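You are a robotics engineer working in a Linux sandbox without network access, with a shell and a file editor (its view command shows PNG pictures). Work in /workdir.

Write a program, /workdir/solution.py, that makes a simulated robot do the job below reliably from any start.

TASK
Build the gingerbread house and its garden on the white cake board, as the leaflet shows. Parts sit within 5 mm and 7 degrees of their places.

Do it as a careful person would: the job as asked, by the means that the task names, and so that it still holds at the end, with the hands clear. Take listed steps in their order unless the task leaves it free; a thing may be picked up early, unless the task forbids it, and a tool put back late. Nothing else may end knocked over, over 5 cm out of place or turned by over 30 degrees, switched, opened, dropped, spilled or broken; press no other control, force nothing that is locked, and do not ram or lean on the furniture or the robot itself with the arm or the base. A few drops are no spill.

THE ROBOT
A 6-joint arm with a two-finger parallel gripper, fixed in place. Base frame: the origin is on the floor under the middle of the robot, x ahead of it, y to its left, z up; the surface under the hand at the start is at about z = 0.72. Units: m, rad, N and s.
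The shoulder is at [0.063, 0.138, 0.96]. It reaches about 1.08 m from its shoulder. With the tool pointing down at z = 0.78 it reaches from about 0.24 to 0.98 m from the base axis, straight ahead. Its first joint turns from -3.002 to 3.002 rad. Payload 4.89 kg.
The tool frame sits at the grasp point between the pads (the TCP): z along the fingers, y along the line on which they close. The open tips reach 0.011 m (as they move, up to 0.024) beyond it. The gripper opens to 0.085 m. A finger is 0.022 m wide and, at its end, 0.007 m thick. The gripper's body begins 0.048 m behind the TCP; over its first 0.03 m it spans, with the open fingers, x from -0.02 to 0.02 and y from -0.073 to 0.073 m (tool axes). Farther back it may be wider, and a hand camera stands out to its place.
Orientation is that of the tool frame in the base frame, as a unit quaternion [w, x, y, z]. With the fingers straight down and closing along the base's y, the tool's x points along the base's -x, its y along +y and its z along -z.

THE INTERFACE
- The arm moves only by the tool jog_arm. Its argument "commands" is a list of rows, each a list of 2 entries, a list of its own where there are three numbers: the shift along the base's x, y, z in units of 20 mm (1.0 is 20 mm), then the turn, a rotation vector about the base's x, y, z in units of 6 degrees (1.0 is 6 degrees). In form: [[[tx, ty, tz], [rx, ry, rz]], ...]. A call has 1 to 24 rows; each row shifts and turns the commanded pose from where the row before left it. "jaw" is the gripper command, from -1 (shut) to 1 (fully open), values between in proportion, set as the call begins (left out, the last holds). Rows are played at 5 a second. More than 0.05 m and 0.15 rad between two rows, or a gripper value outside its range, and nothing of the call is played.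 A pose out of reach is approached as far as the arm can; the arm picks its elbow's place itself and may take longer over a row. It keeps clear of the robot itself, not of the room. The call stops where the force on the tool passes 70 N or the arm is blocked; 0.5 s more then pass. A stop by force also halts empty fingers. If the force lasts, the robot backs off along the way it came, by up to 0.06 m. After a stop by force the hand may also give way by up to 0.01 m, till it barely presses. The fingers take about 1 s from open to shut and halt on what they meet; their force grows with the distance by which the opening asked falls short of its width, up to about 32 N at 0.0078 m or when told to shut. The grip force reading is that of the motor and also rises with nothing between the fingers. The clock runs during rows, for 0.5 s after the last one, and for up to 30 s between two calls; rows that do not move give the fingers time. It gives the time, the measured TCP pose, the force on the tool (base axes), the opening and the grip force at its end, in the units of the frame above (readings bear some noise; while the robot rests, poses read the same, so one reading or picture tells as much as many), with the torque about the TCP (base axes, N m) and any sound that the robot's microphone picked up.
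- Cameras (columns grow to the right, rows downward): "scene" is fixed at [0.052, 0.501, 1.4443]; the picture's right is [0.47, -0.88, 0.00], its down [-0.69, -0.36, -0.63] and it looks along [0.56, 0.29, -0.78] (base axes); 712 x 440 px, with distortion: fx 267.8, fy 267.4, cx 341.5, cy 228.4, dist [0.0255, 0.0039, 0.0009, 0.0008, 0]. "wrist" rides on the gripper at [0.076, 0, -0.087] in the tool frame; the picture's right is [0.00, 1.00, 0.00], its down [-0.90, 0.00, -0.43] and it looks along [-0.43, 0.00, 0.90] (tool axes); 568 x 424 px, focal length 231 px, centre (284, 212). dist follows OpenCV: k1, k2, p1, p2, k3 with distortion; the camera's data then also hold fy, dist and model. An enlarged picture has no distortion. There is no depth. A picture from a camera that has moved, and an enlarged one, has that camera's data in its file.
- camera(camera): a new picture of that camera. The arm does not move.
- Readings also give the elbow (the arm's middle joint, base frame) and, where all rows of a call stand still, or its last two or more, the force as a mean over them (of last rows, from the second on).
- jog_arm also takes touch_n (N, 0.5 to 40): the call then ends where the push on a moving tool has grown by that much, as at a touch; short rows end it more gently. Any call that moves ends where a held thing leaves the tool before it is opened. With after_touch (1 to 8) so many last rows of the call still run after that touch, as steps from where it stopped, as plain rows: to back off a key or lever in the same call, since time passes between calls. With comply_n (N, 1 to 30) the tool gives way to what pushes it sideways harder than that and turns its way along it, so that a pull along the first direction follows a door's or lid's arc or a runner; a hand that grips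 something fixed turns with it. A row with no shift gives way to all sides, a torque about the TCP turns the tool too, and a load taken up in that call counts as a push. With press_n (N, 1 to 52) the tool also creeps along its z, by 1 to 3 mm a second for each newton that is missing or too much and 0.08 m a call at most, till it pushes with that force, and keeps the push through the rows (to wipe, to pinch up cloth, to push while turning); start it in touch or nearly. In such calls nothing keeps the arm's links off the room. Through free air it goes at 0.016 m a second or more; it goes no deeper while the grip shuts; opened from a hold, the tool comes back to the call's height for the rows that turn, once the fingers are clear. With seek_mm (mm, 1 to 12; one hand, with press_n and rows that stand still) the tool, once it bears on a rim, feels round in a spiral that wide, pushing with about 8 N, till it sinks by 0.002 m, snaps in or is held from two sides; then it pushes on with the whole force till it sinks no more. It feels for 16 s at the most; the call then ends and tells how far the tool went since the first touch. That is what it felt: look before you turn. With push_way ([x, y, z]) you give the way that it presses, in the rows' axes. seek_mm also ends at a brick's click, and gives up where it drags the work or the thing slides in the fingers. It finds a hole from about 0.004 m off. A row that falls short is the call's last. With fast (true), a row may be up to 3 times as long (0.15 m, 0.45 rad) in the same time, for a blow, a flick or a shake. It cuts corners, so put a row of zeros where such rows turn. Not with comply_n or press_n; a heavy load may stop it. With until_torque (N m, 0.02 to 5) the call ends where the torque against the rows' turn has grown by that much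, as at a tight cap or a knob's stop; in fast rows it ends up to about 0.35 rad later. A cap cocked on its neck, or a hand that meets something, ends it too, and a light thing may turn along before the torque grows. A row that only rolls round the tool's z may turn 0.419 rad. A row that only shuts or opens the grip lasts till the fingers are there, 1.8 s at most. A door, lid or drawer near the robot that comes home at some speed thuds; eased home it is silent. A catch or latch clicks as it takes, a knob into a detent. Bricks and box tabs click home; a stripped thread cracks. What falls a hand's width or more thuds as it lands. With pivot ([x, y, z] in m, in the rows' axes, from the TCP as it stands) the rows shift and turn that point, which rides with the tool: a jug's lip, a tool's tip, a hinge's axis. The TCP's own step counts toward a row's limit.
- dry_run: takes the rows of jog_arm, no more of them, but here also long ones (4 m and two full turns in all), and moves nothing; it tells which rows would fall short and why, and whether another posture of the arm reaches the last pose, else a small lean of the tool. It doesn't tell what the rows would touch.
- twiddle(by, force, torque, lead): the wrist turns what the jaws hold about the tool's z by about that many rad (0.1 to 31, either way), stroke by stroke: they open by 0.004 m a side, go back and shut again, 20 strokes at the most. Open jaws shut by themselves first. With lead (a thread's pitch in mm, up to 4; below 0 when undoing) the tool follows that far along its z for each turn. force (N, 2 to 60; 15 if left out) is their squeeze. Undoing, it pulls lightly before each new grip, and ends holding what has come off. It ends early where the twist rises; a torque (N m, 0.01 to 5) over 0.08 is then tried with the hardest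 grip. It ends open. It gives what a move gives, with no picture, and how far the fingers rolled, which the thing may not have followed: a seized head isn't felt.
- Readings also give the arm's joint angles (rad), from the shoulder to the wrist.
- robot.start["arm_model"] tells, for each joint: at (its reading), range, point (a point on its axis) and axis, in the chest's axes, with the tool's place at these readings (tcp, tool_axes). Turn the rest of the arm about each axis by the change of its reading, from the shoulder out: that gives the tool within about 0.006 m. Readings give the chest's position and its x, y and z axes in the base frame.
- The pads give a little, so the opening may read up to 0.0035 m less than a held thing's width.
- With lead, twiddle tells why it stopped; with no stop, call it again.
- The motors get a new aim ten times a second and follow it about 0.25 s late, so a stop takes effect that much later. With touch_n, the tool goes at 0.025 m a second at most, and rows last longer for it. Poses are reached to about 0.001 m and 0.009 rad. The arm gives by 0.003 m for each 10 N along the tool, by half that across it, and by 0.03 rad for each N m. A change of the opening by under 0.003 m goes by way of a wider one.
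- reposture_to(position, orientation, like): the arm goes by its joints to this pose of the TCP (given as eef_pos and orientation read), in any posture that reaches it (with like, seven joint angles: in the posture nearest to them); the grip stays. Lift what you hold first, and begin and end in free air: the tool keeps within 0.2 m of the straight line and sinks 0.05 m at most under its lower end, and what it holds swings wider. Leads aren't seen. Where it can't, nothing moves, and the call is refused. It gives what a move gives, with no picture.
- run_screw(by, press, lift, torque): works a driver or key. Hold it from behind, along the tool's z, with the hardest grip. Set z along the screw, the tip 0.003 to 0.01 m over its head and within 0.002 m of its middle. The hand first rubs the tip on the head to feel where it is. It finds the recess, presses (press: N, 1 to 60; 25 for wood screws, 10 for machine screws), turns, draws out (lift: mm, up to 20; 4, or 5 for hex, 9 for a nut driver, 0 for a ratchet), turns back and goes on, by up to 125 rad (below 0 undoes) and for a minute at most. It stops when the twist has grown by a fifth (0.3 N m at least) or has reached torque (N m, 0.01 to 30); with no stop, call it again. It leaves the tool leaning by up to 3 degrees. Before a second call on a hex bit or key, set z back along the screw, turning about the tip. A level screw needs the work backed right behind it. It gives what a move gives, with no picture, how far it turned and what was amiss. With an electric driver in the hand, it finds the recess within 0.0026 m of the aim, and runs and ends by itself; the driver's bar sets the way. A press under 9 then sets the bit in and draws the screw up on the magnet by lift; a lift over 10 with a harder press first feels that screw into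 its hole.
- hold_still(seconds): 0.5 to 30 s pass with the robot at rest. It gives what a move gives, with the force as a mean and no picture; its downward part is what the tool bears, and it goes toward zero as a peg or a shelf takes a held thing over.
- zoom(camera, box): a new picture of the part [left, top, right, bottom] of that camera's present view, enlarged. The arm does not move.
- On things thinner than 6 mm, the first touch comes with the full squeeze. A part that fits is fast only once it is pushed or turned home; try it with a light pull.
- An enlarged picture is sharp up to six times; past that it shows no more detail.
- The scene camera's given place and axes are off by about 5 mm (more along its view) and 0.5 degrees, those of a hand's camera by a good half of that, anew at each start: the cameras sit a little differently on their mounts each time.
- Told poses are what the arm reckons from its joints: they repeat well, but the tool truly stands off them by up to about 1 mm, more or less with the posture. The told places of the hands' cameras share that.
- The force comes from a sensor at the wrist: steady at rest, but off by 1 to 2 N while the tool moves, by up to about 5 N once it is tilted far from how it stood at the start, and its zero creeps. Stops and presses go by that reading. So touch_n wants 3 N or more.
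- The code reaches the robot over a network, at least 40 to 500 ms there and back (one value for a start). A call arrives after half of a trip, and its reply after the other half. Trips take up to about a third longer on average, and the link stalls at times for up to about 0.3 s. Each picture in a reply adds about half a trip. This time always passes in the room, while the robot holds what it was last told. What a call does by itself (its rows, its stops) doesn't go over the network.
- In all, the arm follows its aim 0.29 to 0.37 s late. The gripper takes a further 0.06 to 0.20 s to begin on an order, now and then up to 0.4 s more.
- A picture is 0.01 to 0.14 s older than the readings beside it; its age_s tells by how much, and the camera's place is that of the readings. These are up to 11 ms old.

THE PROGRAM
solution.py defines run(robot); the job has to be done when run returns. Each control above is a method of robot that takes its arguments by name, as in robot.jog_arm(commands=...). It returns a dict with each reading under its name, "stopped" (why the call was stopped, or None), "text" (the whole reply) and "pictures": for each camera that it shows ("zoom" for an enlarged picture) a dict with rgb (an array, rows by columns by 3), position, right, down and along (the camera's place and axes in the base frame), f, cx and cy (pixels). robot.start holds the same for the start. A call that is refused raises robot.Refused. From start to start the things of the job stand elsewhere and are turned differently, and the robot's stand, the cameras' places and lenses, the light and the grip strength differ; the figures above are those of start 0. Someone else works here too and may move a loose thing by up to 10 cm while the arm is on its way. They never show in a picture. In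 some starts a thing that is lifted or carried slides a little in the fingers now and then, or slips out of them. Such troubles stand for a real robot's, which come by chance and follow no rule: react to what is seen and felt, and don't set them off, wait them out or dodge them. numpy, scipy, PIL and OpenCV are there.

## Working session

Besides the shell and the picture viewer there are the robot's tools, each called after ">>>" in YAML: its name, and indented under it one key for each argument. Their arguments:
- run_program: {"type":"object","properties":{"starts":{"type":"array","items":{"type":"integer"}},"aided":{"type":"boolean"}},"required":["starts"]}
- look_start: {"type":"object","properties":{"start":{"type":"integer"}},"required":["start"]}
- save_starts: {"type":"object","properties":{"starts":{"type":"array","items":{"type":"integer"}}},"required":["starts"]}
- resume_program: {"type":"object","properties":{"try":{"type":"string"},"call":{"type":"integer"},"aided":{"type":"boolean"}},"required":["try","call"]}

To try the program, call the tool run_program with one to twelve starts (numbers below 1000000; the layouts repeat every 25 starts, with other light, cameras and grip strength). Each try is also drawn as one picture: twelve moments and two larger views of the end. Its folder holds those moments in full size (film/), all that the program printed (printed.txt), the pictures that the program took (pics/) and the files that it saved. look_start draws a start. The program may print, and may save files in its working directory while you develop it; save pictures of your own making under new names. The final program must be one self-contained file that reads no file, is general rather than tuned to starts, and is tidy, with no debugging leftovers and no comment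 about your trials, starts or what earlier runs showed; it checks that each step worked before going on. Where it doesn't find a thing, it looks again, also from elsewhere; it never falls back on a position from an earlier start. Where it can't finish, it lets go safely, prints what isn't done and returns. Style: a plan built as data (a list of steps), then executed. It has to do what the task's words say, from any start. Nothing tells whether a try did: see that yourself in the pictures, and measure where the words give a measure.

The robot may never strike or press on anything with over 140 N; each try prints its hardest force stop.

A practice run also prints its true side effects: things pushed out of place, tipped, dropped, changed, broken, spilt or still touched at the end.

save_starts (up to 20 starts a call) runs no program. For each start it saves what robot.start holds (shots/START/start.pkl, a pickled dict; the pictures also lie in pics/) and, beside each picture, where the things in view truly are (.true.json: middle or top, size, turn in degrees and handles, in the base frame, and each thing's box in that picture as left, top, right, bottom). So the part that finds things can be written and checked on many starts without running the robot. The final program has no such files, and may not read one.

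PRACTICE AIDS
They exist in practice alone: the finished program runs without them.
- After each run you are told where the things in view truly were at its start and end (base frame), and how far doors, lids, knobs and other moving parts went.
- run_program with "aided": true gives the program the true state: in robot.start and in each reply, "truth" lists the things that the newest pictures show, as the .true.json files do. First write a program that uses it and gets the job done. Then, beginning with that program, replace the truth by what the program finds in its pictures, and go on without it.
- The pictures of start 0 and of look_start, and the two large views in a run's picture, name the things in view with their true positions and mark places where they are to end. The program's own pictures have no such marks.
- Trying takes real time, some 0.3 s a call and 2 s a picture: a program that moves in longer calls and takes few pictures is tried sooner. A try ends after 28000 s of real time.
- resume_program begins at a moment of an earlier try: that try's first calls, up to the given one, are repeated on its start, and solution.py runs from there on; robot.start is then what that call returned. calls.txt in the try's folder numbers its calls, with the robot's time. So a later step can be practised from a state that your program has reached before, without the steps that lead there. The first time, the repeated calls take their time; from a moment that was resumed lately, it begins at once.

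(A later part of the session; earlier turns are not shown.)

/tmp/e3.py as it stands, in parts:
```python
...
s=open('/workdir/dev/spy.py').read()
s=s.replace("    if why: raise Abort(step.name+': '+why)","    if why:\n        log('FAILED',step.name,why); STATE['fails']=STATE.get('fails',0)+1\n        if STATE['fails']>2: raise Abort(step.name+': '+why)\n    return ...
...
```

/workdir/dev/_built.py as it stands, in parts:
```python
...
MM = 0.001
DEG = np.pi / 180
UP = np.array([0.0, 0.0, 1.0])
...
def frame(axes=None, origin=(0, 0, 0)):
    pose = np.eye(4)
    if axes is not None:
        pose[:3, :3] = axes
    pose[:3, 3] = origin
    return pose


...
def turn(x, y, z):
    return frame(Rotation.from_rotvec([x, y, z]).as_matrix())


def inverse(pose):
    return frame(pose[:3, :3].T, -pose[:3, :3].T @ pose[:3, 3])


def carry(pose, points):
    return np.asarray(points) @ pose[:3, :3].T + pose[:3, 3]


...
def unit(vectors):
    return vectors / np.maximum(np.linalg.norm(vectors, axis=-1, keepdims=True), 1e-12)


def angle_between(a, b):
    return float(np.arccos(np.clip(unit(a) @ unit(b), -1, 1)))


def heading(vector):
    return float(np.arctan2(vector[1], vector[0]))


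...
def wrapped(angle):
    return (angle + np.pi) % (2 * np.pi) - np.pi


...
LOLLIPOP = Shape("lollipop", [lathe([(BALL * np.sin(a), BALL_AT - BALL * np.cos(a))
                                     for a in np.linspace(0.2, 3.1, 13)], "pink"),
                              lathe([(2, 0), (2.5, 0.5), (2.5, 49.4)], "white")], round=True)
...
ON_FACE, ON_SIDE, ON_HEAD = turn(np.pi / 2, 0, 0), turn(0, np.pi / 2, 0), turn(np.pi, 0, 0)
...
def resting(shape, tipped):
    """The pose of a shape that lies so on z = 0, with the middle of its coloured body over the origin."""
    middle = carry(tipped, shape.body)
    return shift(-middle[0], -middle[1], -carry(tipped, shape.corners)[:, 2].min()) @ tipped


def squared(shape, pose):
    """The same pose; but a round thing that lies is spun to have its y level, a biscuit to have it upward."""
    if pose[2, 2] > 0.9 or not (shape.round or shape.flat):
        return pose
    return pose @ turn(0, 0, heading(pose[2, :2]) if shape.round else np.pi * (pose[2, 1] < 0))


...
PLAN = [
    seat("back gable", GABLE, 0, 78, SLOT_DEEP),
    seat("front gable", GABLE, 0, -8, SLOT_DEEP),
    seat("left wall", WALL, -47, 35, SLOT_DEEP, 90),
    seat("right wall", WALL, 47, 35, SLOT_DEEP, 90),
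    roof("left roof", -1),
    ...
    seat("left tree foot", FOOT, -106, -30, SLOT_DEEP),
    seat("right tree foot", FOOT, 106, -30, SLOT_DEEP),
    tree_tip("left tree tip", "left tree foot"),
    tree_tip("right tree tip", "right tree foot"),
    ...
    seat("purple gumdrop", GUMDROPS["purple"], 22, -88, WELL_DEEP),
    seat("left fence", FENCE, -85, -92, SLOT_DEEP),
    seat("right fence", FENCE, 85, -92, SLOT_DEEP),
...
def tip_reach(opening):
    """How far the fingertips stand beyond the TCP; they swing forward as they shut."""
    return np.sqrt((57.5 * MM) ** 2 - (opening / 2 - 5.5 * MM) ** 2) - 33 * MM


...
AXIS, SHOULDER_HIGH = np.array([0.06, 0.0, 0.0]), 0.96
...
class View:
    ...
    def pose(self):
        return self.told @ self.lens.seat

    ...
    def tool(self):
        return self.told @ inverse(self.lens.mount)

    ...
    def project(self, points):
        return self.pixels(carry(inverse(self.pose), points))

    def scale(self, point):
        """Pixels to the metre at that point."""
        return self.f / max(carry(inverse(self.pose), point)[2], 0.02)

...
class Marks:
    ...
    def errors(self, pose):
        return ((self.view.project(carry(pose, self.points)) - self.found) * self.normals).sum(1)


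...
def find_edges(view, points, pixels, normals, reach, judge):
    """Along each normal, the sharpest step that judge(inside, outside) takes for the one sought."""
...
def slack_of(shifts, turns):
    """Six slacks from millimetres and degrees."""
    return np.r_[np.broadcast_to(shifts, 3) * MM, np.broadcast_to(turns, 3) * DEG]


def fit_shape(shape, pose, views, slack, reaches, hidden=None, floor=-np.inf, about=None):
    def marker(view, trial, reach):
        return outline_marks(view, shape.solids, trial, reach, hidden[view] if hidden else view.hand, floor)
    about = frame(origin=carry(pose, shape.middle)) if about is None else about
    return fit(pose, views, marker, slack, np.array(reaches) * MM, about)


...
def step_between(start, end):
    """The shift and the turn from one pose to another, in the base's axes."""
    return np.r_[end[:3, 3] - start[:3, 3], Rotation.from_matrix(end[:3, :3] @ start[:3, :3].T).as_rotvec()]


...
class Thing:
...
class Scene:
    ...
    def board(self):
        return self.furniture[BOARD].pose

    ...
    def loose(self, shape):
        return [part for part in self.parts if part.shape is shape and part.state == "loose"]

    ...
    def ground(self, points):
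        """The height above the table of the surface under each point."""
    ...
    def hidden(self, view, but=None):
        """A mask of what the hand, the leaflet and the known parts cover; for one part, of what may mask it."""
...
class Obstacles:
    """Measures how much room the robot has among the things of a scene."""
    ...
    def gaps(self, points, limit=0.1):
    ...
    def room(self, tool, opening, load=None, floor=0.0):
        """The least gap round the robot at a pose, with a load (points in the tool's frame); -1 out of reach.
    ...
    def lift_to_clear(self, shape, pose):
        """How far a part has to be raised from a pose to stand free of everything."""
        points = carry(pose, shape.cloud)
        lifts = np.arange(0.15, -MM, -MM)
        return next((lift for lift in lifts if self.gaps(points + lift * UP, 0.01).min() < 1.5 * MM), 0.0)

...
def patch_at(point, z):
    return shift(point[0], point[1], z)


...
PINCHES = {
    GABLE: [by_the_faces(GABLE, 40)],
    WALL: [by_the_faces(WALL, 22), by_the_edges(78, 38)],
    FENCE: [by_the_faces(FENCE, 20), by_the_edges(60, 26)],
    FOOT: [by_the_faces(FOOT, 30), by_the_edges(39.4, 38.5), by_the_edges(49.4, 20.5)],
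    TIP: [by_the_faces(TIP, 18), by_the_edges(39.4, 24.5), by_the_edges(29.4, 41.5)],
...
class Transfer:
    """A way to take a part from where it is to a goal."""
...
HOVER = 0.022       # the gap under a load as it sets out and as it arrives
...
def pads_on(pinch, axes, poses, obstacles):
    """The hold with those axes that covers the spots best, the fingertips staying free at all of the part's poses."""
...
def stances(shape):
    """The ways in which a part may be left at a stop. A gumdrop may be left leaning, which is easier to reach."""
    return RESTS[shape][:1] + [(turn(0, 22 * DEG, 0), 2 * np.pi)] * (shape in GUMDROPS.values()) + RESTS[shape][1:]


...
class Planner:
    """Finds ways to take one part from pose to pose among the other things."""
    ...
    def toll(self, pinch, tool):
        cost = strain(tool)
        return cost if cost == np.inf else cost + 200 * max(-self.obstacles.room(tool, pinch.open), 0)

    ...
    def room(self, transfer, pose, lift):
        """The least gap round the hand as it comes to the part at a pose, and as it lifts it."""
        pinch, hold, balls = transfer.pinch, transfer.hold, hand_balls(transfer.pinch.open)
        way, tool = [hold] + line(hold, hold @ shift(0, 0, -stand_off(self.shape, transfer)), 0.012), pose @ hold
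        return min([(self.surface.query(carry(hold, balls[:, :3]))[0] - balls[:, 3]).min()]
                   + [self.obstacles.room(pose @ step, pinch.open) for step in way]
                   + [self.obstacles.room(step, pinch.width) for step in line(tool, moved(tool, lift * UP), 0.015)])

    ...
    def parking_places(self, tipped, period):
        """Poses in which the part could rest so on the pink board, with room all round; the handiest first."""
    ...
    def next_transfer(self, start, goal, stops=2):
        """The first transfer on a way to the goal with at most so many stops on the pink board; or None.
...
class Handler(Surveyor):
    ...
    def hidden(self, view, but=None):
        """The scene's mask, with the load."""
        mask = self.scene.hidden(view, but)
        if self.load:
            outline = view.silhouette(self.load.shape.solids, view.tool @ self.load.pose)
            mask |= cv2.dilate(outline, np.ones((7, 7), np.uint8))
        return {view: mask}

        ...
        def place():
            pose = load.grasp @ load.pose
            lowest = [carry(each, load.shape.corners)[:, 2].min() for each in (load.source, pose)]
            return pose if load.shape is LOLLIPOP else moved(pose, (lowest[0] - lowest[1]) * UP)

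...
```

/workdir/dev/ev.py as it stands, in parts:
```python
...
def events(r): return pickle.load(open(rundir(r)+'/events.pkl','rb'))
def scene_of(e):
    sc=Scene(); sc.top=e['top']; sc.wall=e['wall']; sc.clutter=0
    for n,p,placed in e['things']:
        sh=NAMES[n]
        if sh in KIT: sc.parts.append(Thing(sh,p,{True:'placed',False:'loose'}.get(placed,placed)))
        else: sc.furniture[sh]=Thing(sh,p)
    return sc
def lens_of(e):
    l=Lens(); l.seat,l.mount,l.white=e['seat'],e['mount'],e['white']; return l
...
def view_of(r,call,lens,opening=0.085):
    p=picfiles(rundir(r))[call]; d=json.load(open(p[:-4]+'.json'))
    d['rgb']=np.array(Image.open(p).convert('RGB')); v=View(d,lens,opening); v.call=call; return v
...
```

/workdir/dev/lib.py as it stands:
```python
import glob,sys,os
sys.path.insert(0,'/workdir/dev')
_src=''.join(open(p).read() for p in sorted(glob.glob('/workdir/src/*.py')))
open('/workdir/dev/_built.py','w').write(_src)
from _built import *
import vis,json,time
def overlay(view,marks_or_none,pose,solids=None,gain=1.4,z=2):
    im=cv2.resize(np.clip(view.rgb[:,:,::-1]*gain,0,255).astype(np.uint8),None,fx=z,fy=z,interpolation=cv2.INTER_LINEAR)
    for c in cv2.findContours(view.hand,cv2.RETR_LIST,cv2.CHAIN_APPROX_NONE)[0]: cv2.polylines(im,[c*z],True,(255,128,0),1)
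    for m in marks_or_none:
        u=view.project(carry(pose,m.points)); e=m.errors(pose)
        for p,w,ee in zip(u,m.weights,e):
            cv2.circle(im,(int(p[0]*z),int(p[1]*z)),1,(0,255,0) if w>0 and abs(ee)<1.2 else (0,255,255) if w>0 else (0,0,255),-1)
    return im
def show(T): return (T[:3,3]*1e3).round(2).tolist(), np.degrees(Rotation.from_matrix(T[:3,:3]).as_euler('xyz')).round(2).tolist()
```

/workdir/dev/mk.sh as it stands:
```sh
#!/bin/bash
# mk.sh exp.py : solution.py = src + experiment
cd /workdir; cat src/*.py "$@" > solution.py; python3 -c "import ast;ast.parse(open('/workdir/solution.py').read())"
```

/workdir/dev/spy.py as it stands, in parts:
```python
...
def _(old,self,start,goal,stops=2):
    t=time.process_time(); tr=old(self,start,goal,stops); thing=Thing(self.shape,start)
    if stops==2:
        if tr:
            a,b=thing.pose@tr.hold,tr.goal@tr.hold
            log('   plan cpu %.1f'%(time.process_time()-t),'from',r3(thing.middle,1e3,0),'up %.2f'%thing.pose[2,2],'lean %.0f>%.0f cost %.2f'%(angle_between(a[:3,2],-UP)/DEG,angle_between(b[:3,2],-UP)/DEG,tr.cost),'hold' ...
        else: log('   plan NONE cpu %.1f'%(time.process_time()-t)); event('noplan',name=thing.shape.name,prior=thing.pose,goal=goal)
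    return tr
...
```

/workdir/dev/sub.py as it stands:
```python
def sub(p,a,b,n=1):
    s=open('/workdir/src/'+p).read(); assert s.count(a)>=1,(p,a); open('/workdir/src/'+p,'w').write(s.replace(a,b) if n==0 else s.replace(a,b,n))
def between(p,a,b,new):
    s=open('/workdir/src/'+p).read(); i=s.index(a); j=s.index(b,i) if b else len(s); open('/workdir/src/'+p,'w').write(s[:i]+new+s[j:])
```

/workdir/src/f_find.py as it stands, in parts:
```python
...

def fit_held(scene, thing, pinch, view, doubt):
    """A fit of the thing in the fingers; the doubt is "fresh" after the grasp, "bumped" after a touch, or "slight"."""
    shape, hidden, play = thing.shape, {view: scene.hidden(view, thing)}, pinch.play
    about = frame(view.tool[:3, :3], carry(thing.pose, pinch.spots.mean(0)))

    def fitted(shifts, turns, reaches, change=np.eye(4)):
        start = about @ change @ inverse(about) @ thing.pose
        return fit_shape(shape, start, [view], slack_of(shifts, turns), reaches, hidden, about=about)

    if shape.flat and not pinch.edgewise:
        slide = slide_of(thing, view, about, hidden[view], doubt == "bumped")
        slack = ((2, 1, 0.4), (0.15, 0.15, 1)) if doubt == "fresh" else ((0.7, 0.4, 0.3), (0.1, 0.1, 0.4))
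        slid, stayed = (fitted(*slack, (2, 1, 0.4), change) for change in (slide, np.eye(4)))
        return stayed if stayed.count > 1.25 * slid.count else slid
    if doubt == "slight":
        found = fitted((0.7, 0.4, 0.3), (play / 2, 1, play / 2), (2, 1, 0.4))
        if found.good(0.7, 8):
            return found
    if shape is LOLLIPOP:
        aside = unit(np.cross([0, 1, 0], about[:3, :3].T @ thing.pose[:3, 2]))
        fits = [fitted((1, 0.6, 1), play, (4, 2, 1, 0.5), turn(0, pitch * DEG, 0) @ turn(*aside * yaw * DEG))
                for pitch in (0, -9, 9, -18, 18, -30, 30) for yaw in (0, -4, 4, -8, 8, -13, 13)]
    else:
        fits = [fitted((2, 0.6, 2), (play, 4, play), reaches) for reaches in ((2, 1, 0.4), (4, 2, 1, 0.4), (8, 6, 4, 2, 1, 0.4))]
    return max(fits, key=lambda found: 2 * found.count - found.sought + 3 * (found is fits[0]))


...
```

View /workdir/pics/m.png

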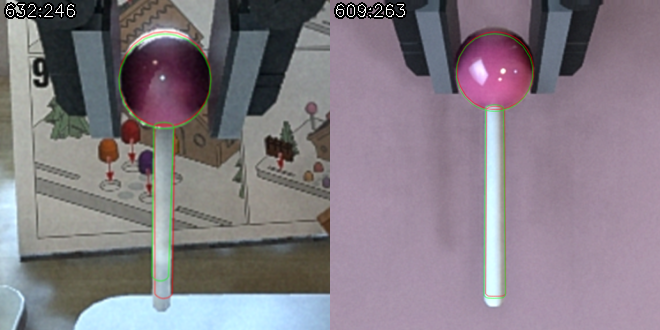

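```bash
cd /workdir/dev; cat > t57.py <<'E'
from ev import *
for a in sys.argv[1:]:
    r,c=a.split(':'); c=int(c); E=events(r)
    e=next(e for e in E if e['kind']=='load' and e['views'][0][0]==c); v=view_of(r,c,lens_of(e),e['views'][0][1]); sh=LOLLIPOP
    th=Thing(sh,e['prior']); pinch=PINCHES[sh][0]; sc=scene_of(e); hidden={v:sc.hidden(v,th)}
    about=frame(v.tool[:3,:3],carry(th.pose,pinch.spots.mean(0)))
    print(a,'scale',v.scale(th.pose[:3,3])*MM,'stick in tool',(v.tool[:3,:3].T@-th.pose[:3,2]).round(2))
    for pitch in (-30,-18,-9,0,9,18,30):
        st=about@turn(0,pitch*DEG,0)@inverse(about)@th.pose
        f=fit_shape(sh,st,[v],slack_of((1,.6,1),4),(4,2,1,.5),hidden,about=about)
        print(pitch,(step_between(inverse(v.tool)@th.pose,inverse(v.tool)@f.pose)[3:]/DEG).round(1),f.count,f.sought,2*f.count-f.sought,'end px',v.project(f.pose[:3,3]).round(),'start',v.project(st[:3,3]).round())
E
python3 t57.py 632:246 609:263 644:237
```

```text
632:246 scale 1.981399679958365 stick in tool [0.64 0.   0.77]
-30 [ -0.5 -30.1   0.3] 44 56 32 end px [289. 270.] start [288. 271.]
-18 [ -0.5 -16.4   0.3] 54 66 42 end px [289. 250.] start [288. 253.]
-9 [-0.5 -7.8  0.4] 60 73 47 end px [288. 238.] start [287. 241.]
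0 [-0.5  2.2  0.5] 55 70 40 end px [288. 226.] start [287. 230.]
9 [-0.6  6.8  0.5] 56 68 44 end px [288. 222.] start [286. 220.]
18 [-1.  17.5  1. ] 56 76 36 end px [289. 211.] start [285. 211.]
30 [-1.3 29.6  1.7] 50 81 19 end px [290. 203.] start [284. 204.]
609:263 scale 3.12283981350151 stick in tool [ 0.98 -0.    0.17]
-30 [ -0.4 -29.3   0.9] 48 78 18 end px [286. 220.] start [283. 220.]
-18 [ -0.3 -17.6   0.7] 47 83 11 end px [285. 209.] start [283. 206.]
-9 [-0.1 -9.   0.3] 41 92 -10 end px [285. 199.] start [283. 199.]
0 [-0.2  0.3  1.3] 46 100 -8 end px [287. 196.] start [283. 195.]
9 [-0.   7.5 -0. ] 63 103 23 end px [284. 194.] start [283. 196.]
18 [-0.  17.8 -0.3] 49 103 -5 end px [283. 202.] start [283. 203.]
30 [-0.1 29.5 -0.7] 43 94 -8 end px [281. 222.] start [283. 223.]
644:237 scale 2.032017885943462 stick in tool [0.64 0.   0.77]
-30 [ -1.5 -30.2   0.7] 37 51 23 end px [281. 272.] start [278. 272.]
-18 [ -1.2 -16.5   0.7] 52 62 42 end px [281. 251.] start [278. 253.]
-9 [-1.1 -7.5  0.8] 62 72 52 end px [281. 238.] start [278. 240.]
0 [-1.   0.   0.8] 66 79 53 end px [282. 228.] start [278. 228.]
9 [-1.   5.9  0.9] 65 71 59 end px [282. 221.] start [278. 217.]
18 [-0.8 17.4  0.9] 56 76 36 end px [282. 209.] start [279. 208.]
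30 [-0.3 30.1  0.5] 47 83 11 end px [281. 200.] start [279. 199.]
```

```bash
cd /workdir/dev; cat > /tmp/e.py <<'E'
from sub import *
sub('f_find.py','''def fit_held(scene''','''def stick_ends(view, pose):
    """How surely a picture has a lollipop's stick up to its end and not beyond, from -1 to 1."""
    side = 2.5 * MM * unit(np.cross(UP, carry(inverse(pose), view.pose[:3, 3])))
    points = np.array([z * MM * UP + k * side for z in range(-8, 9) if z for k in (-1, 1)])
    pixels = view.project(carry(pose, points))
    marks = find_edges(view, points, pixels, unit(view.project(carry(pose, points * (2, 2, 1))) - pixels), 2, any_step)
    return 2 * np.mean(np.sign(points[:, 2]) * (marks.weights > 0) * (abs(marks.errors(pose)) < 1.2))


def fit_held(scene''')
sub('f_find.py','''    return max(fits, key=lambda found: 2 * found.count - found.sought + 3 * (found is fits[0]))''','''    return max(fits, key=lambda found: 2 * found.count - found.sought + 3 * (found is fits[0])
               + (25 * stick_ends(view, found.pose) if shape is LOLLIPOP else 0))''')
E
PYTHONPATH=. python3 /tmp/e.py; python3 t54.py -n 632:246 632:295 628:241 630:255 644:237 644:277 633:374 631:252 635:280 647:256 636:296 633:322
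```

```text
632:246 [-0.6  6.8  0.5]
632:295 [-0.5  0.5  0.3]
628:241 [ 4.5 15.1 -5.5]
630:255 [ 4.2 18.9 -4.7]
644:237 [-1.   5.9  0.9]
644:277 [-0.3 -2.6  0.4]
633:374 [-0.2 -0.4  0.2]
631:252 [-0.3  2.6  0.2]
635:280 [-0.2  1.1  0.2]
647:256 [-0.3 -1.9  0.1]
636:296 [-0.1 -0.3 -1.6]
633:322 [-0.   7.6 -0.6]
```

View /workdir/pics/m.png

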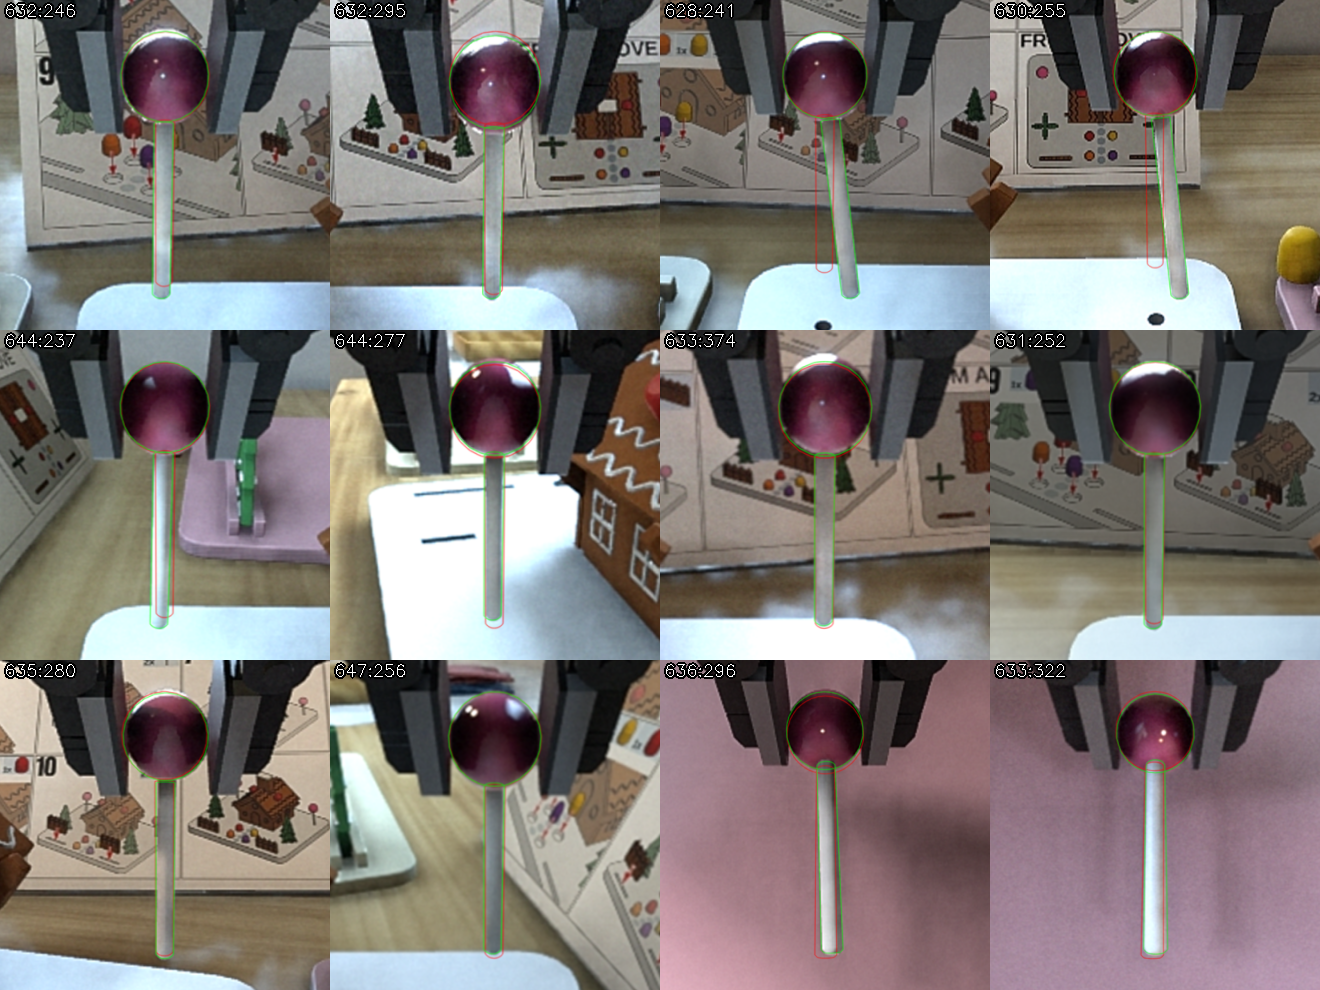

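```bash
cd /workdir/dev; cat > t58.py <<'E'
"""plans for lying flats in a real scene"""
from ev import *
rng=np.random.default_rng(int(sys.argv[2]) if len(sys.argv)>2 else 0)
E=events(sys.argv[1])
for stepname in ('left wall','right tree foot','left tree tip','left fence'):
    e=next(e for e in E if e['kind']=='attempt' and e['step']==stepname); step=next(s for s in PLAN if s.name==stepname)
    for k in range(5):
        sc=scene_of(e); th=sc.loose(step.shape)[0]; obs=Obstacles(sc,th)
        goal=sc.board@step.place if not step.over else sc.board@next(s for s in PLAN if s.name==step.over).place@step.place
        while True:
            p=th.middle+rng.uniform(0.1,0.9)*(goal[:3,3]-th.middle)+rng.normal(0,0.03,3); p[2]=sc.top+sc.ground(p)
            pose=patch_at(p,p[2])@turn(0,0,rng.uniform(0,6.28))@resting(step.shape,ON_FACE)
            pts=carry(pose,step.shape.cloud)
            if obs.gaps(pts+1.0*MM*UP).min()>0.5*MM and np.ptp(sc.ground(pts))==0: break
        th.pose=squared(step.shape,pose); t=time.time(); P=Planner(sc,th); tr=P.next_transfer(th.pose,goal)
        if tr:
            a,b=th.pose@tr.hold,tr.goal@tr.hold
            print(stepname,(th.middle*1e3).round(),'cpu %.1f'%(time.time()-t),'lean %.0f>%.0f cost %.1f'%(angle_between(a[:3,2],-UP)/DEG,angle_between(b[:3,2],-UP)/DEG,tr.cost),'w %.0f'%(tr.pinch.width*1e3),'hold',*show(tr.hold),'up %.2f'%tr.goal[2,2])
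        else: print(stepname,(th.middle*1e3).round(),'NONE cpu %.1f'%(time.time()-t))
E
python3 t58.py 631 & python3 t58.py 634 1 > /tmp/o2; wait; cat /tmp/o2
```

```text
left wall [556. 499. 741.] NONE cpu 5.4
left wall [533. 499. 741.] cpu 10.6 lean 0>0 cost 6.5 w 78 hold [0.0, 12.73, 38.0] [90.0, -90.0, 0.0] up 0.00
left wall [522. 424. 741.] NONE cpu 4.7
left wall [525. 485. 741.] NONE cpu 5.7
left wall [511. 487. 741.] cpu 11.3 lean 30>30 cost 6.5 w 78 hold [0.0, 15.69, 40.05] [0.0, -60.0, 90.0] up 0.00
right tree foot [588. 432. 741.] NONE cpu 3.3
right tree foot [526. 504. 741.] NONE cpu 4.8
right tree foot [539. 491. 741.] NONE cpu 5.0
right tree foot [539. 349. 741.] cpu 1.3 lean 40>50 cost 4.8 w 39 hold [0.0, 22.72, 44.76] [180.0, -50.0, -90.0] up 1.00
right tree foot [511. 475. 741.] NONE cpu 5.6
left tree tip [581. 434. 741.] NONE cpu 3.2
left tree tip [561. 355. 741.] NONE cpu 4.4
left tree tip [640. 356. 741.] NONE cpu 4.8
left tree tip [652. 347. 741.] NONE cpu 4.5
left tree tip [532. 372. 741.] cpu 8.1 lean 50>50 cost 9.4 w 39 hold [0.0, 21.78, 14.03] [0.0, -40.0, 90.0] up 0.00
left fence [361. 360. 723.] cpu 1.3 lean 40>50 cost 5.0 w 60 hold [0.0, 20.46, 30.37] [180.0, 50.0, 90.0] up 1.00
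left fence [257. 431. 723.] cpu 1.4 lean 40>50 cost 5.0 w 60 hold [0.0, 20.46, 30.37] [180.0, 50.0, 90.0] up 1.00
left fence [377. 401. 723.] cpu 7.5 lean 0>0 cost 5.6 w 60 hold [0.0, 18.02, 26.0] [90.0, 90.0, 0.0] up 0.00
left fence [347. 386. 723.] cpu 1.2 lean 40>50 cost 5.0 w 60 hold [0.0, 20.46, 30.37] [180.0, 50.0, 90.0] up 1.00
left fence [248. 427. 723.] cpu 1.4 lean 40>50 cost 5.2 w 60 hold [0.0, 20.46, 30.37] [180.0, 50.0, 90.0] up 1.00
left wall [315. 423. 741.] cpu 10.8 lean 0>0 cost 6.1 w 78 hold [0.0, 12.73, 38.0] [90.0, -90.0, 0.0] up 0.00
left wall [337. 454. 741.] cpu 1.5 lean 40>50 cost 5.6 w 78 hold [0.0, 16.41, 38.97] [180.0, 50.0, 90.0] up 1.00
left wall [383. 373. 741.] NONE cpu 4.9
left wall [339. 452. 741.] cpu 11.1 lean 0>0 cost 6.1 w 78 hold [0.0, 12.73, 38.0] [90.0, 90.0, 0.0] up 0.00
left wall [302. 418. 741.] cpu 10.8 lean 0>0 cost 6.1 w 78 hold [0.0, 12.73, 38.0] [90.0, 90.0, 0.0] up 0.00
right tree foot [382. 498. 741.] cpu 12.3 lean 0>0 cost 6.5 w 49 hold [0.0, 20.2, 20.5] [90.0, -90.0, 0.0] up 0.00
right tree foot [436. 624. 723.] cpu 1.7 lean 30>60 cost 7.9 w 49 hold [0.0, 22.16, 22.18] [180.0, -60.0, -90.0] up 1.00
right tree foot [317. 625. 732.] NONE cpu 5.6
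right tree foot [371. 495. 741.] cpu 11.0 lean 0>0 cost 6.5 w 39 hold [0.0, 21.72, 38.5] [90.0, 90.0, 0.0] up 0.00
right tree foot [356. 463. 741.] cpu 1.5 lean 40>50 cost 5.5 w 39 hold [0.0, 23.29, 45.24] [180.0, -50.0, -90.0] up 1.00
left tree tip [623. 298. 732.] cpu 1.5 lean 30>60 cost 7.3 w 29 hold [0.0, 24.38, 44.46] [180.0, -60.0, -90.0] up 1.00
left tree tip [649. 269. 732.] cpu 8.2 lean 0>0 cost 6.6 w 39 hold [0.0, 21.72, 24.5] [90.0, -90.0, 0.0] up 0.00
left tree tip [612. 292. 732.] cpu 1.7 lean 40>50 cost 5.8 w 39 hold [0.0, 23.29, 31.24] [180.0, 50.0, 90.0] up 1.00
left tree tip [627. 298. 732.] NONE cpu 4.7
left tree tip [464. 305. 741.] cpu 2.5 lean 20>70 cost 9.5 w 39 hold [0.0, 23.56, 23.04] [180.0, -70.0, -90.0] up 1.00
left fence [342. 412. 741.] NONE cpu 3.3
left fence [396. 472. 741.] NONE cpu 3.6
left fence [192. 413. 723.] cpu 12.0 lean 0>0 cost 6.2 w 60 hold [0.0, 18.02, 26.0] [90.0, 90.0, 0.0] up 0.00
left fence [500. 388. 741.] NONE cpu 4.9
left fence [485. 374. 741.] NONE cpu 3.7<sys>:0: UserWarning: Gimbal lock detected. Setting third angle to zero since it is not possible to uniquely determine all angles.
<sys>:0: UserWarning: Gimbal lock detected. Setting third angle to zero since it is not possible to uniquely determine all angles.
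```

```bash
cd /workdir/dev; cat > t59.py <<'E'
"""why no plan for lying flats"""
from ev import *
import warnings; warnings.simplefilter('ignore')
rng=np.random.default_rng(int(sys.argv[2]) if len(sys.argv)>2 else 0)
E=events(sys.argv[1])
for stepname in ('left wall','right tree foot','left tree tip','left fence'):
    e=next(e for e in E if e['kind']=='attempt' and e['step']==stepname); step=next(s for s in PLAN if s.name==stepname)
    for k in range(5):
        sc=scene_of(e); th=sc.loose(step.shape)[0]; obs=Obstacles(sc,th)
        goal=sc.board@step.place if not step.over else sc.board@next(s for s in PLAN if s.name==step.over).place@step.place
        while True:
            p=th.middle+rng.uniform(0.1,0.9)*(goal[:3,3]-th.middle)+rng.normal(0,0.03,3); p[2]=sc.top+sc.ground(p)
            pose=patch_at(p,p[2])@turn(0,0,rng.uniform(0,6.28))@resting(step.shape,ON_FACE)
            pts=carry(pose,step.shape.cloud)
            if obs.gaps(pts+1.0*MM*UP).min()>0.5*MM and np.ptp(sc.ground(pts))==0: break
        th.pose=squared(step.shape,pose); P=Planner(sc,th); out=[]
        lift=P.obstacles.lift_to_clear(step.shape,th.pose)+HOVER
        for pinch in PINCHES[step.shape][1:]:
            ok=[]
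            for axes in pinch.axes:
                rough=frame(axes[:3,:3],pinch.spots.mean(0)-tip_reach(pinch.width)*axes[:3,2]); tool=th.pose@rough
                if P.toll(pinch,tool)<8:
                    hold,c=pads_on(pinch,axes,(th.pose,),P.obstacles)
                    if c<np.inf and P.room(Transfer(pinch,hold,th.pose,0),th.pose,lift)>0: ok.append(round(np.degrees(np.arctan2(axes[2,2],-axes[1,2]))))
            out.append(sorted(set(ok)))
        print(stepname,(th.middle*1e3).round(),'near %.0f'%(obs.tree.query(carry(th.pose,step.shape.cloud))[0].min()*1e3),'up dir %.0f'%(wrapped(heading(th.pose[:3,2])-heading(th.middle-AXIS))/DEG),out,'parks',len(P.parking_places(*stances(step.shape)[0])),len(P.parking_places(*stances(step.shape)[1])))
E
python3 t59.py 631; python3 t59.py 634 1
```

```text
left wall [556. 499. 741.] near 1 up dir -159 [[]] parks 4 8
left wall [533. 499. 741.] near 10 up dir 159 [[-10, 0, 10, 20, 30]] parks 4 8
left wall [522. 424. 741.] near 1 up dir 4 [[]] parks 4 8
left wall [525. 485. 741.] near 16 up dir 34 [[]] parks 4 8
left wall [511. 487. 741.] near 25 up dir -111 [[20, 30, 40]] parks 4 8
right tree foot [588. 432. 741.] near 1 up dir 157 [[], []] parks 4 8
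right tree foot [526. 504. 741.] near 4 up dir -87 [[], []] parks 4 8
right tree foot [539. 491. 741.] near 4 up dir 17 [[], []] parks 4 8
right tree foot [539. 349. 741.] near 10 up dir 145 [[-60, -50, -40], []] parks 4 8
right tree foot [511. 475. 741.] near 9 up dir -36 [[], []] parks 4 8
left tree tip [581. 434. 741.] near 2 up dir -7 [[], []] parks 4 8
left tree tip [561. 355. 741.] near 2 up dir -43 [[], []] parks 4 8
left tree tip [640. 356. 741.] near 1 up dir 120 [[], [20]] parks 4 8
left tree tip [652. 347. 741.] near 12 up dir -61 [[], []] parks 4 8
left tree tip [532. 372. 741.] near 6 up dir 54 [[50, 60], []] parks 4 8
left fence [361. 360. 723.] near 49 up dir -71 [[-60, -50, -40, -30, -20, -10, 0, 10, 20, 30, 40, 50, 60]] parks 4 8
left fence [257. 431. 723.] near 23 up dir -28 [[-50, -40, -30, -20, -10, 0, 10, 20, 30, 40, 50]] parks 4 8
left fence [377. 401. 723.] near 33 up dir -7 [[-30, -20, -10, 0, 10, 20, 30, 40]] parks 4 8
left fence [347. 386. 723.] near 23 up dir -42 [[-40, -30, -20, -10, 0, 10, 20, 30, 40, 50, 60]] parks 4 8
left fence [248. 427. 723.] near 27 up dir 11 [[-50, -40, -30, -20, -10, 0, 10, 20, 30]] parks 4 8
left wall [315. 423. 741.] near 8 up dir -160 [[-20, -10, 0, 10]] parks 4 8
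left wall [337. 454. 741.] near 8 up dir 72 [[-40, -30, -20, -10, 0, 10, 20]] parks 4 8
left wall [383. 373. 741.] near 1 up dir -117 [[]] parks 4 8
left wall [339. 452. 741.] near 7 up dir -54 [[-20, -10, 0, 10, 20]] parks 4 8
left wall [302. 418. 741.] near 3 up dir 30 [[-20, -10, 0, 10, 20]] parks 4 8
right tree foot [382. 498. 741.] near 33 up dir -102 [[-10, 0, 10, 20, 30, 40, 50], [-30, -20, -10, 0, 10, 20, 30, 40]] parks 4 8
right tree foot [436. 624. 723.] near 39 up dir 141 [[-20, -10, 0, 10, 20], [-30, -20, -10, 0, 10, 20]] parks 4 8
right tree foot [317. 625. 732.] near 1 up dir -110 [[], []] parks 4 8
right tree foot [371. 495. 741.] near 22 up dir -139 [[-20, -10, 0, 10, 20, 30, 40, 50, 60, 70], [-30, -20, -10, 0, 10, 20, 30, 40, 50, 60, 70]] parks 4 8
right tree foot [356. 463. 741.] near 0 up dir 83 [[-50, -40, -30, -20, -10, 0, 10], []] parks 4 8
left tree tip [623. 298. 732.] near 6 up dir 108 [[], [-30, -20, -10, 0, 10, 20, 30]] parks 4 8
left tree tip [649. 269. 732.] near 3 up dir 58 [[-10, 0, 10, 20, 30, 40, 50, 60], [20, 30, 40, 50, 60]] parks 4 8
left tree tip [612. 292. 732.] near 7 up dir 33 [[-40, -30, -20, -10, 0, 10, 20, 30, 40, 50, 60], [-40, -30, -20, -10, 0, 10, 20, 30, 40, 50, 60]] parks 4 8
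left tree tip [627. 298. 732.] near 5 up dir -68 [[], []] parks 4 8
left tree tip [464. 305. 741.] near 17 up dir -42 [[-20], [-10, 0, 10]] parks 4 8
left fence [342. 412. 741.] near 1 up dir 162 [[]] parks 4 8
left fence [396. 472. 741.] near 1 up dir 165 [[]] parks 4 8
left fence [192. 413. 723.] near 35 up dir -23 [[-30, -20, -10, 0, 10, 20]] parks 4 8
left fence [500. 388. 741.] near 4 up dir -89 [[]] parks 4 8
left fence [485. 374. 741.] near 1 up dir -6 [[]] parks 4 8
```

```bash
cd /workdir; dev/mk.sh dev/spy.py; cp -r src old/src_032
```

```text
(no output)
```

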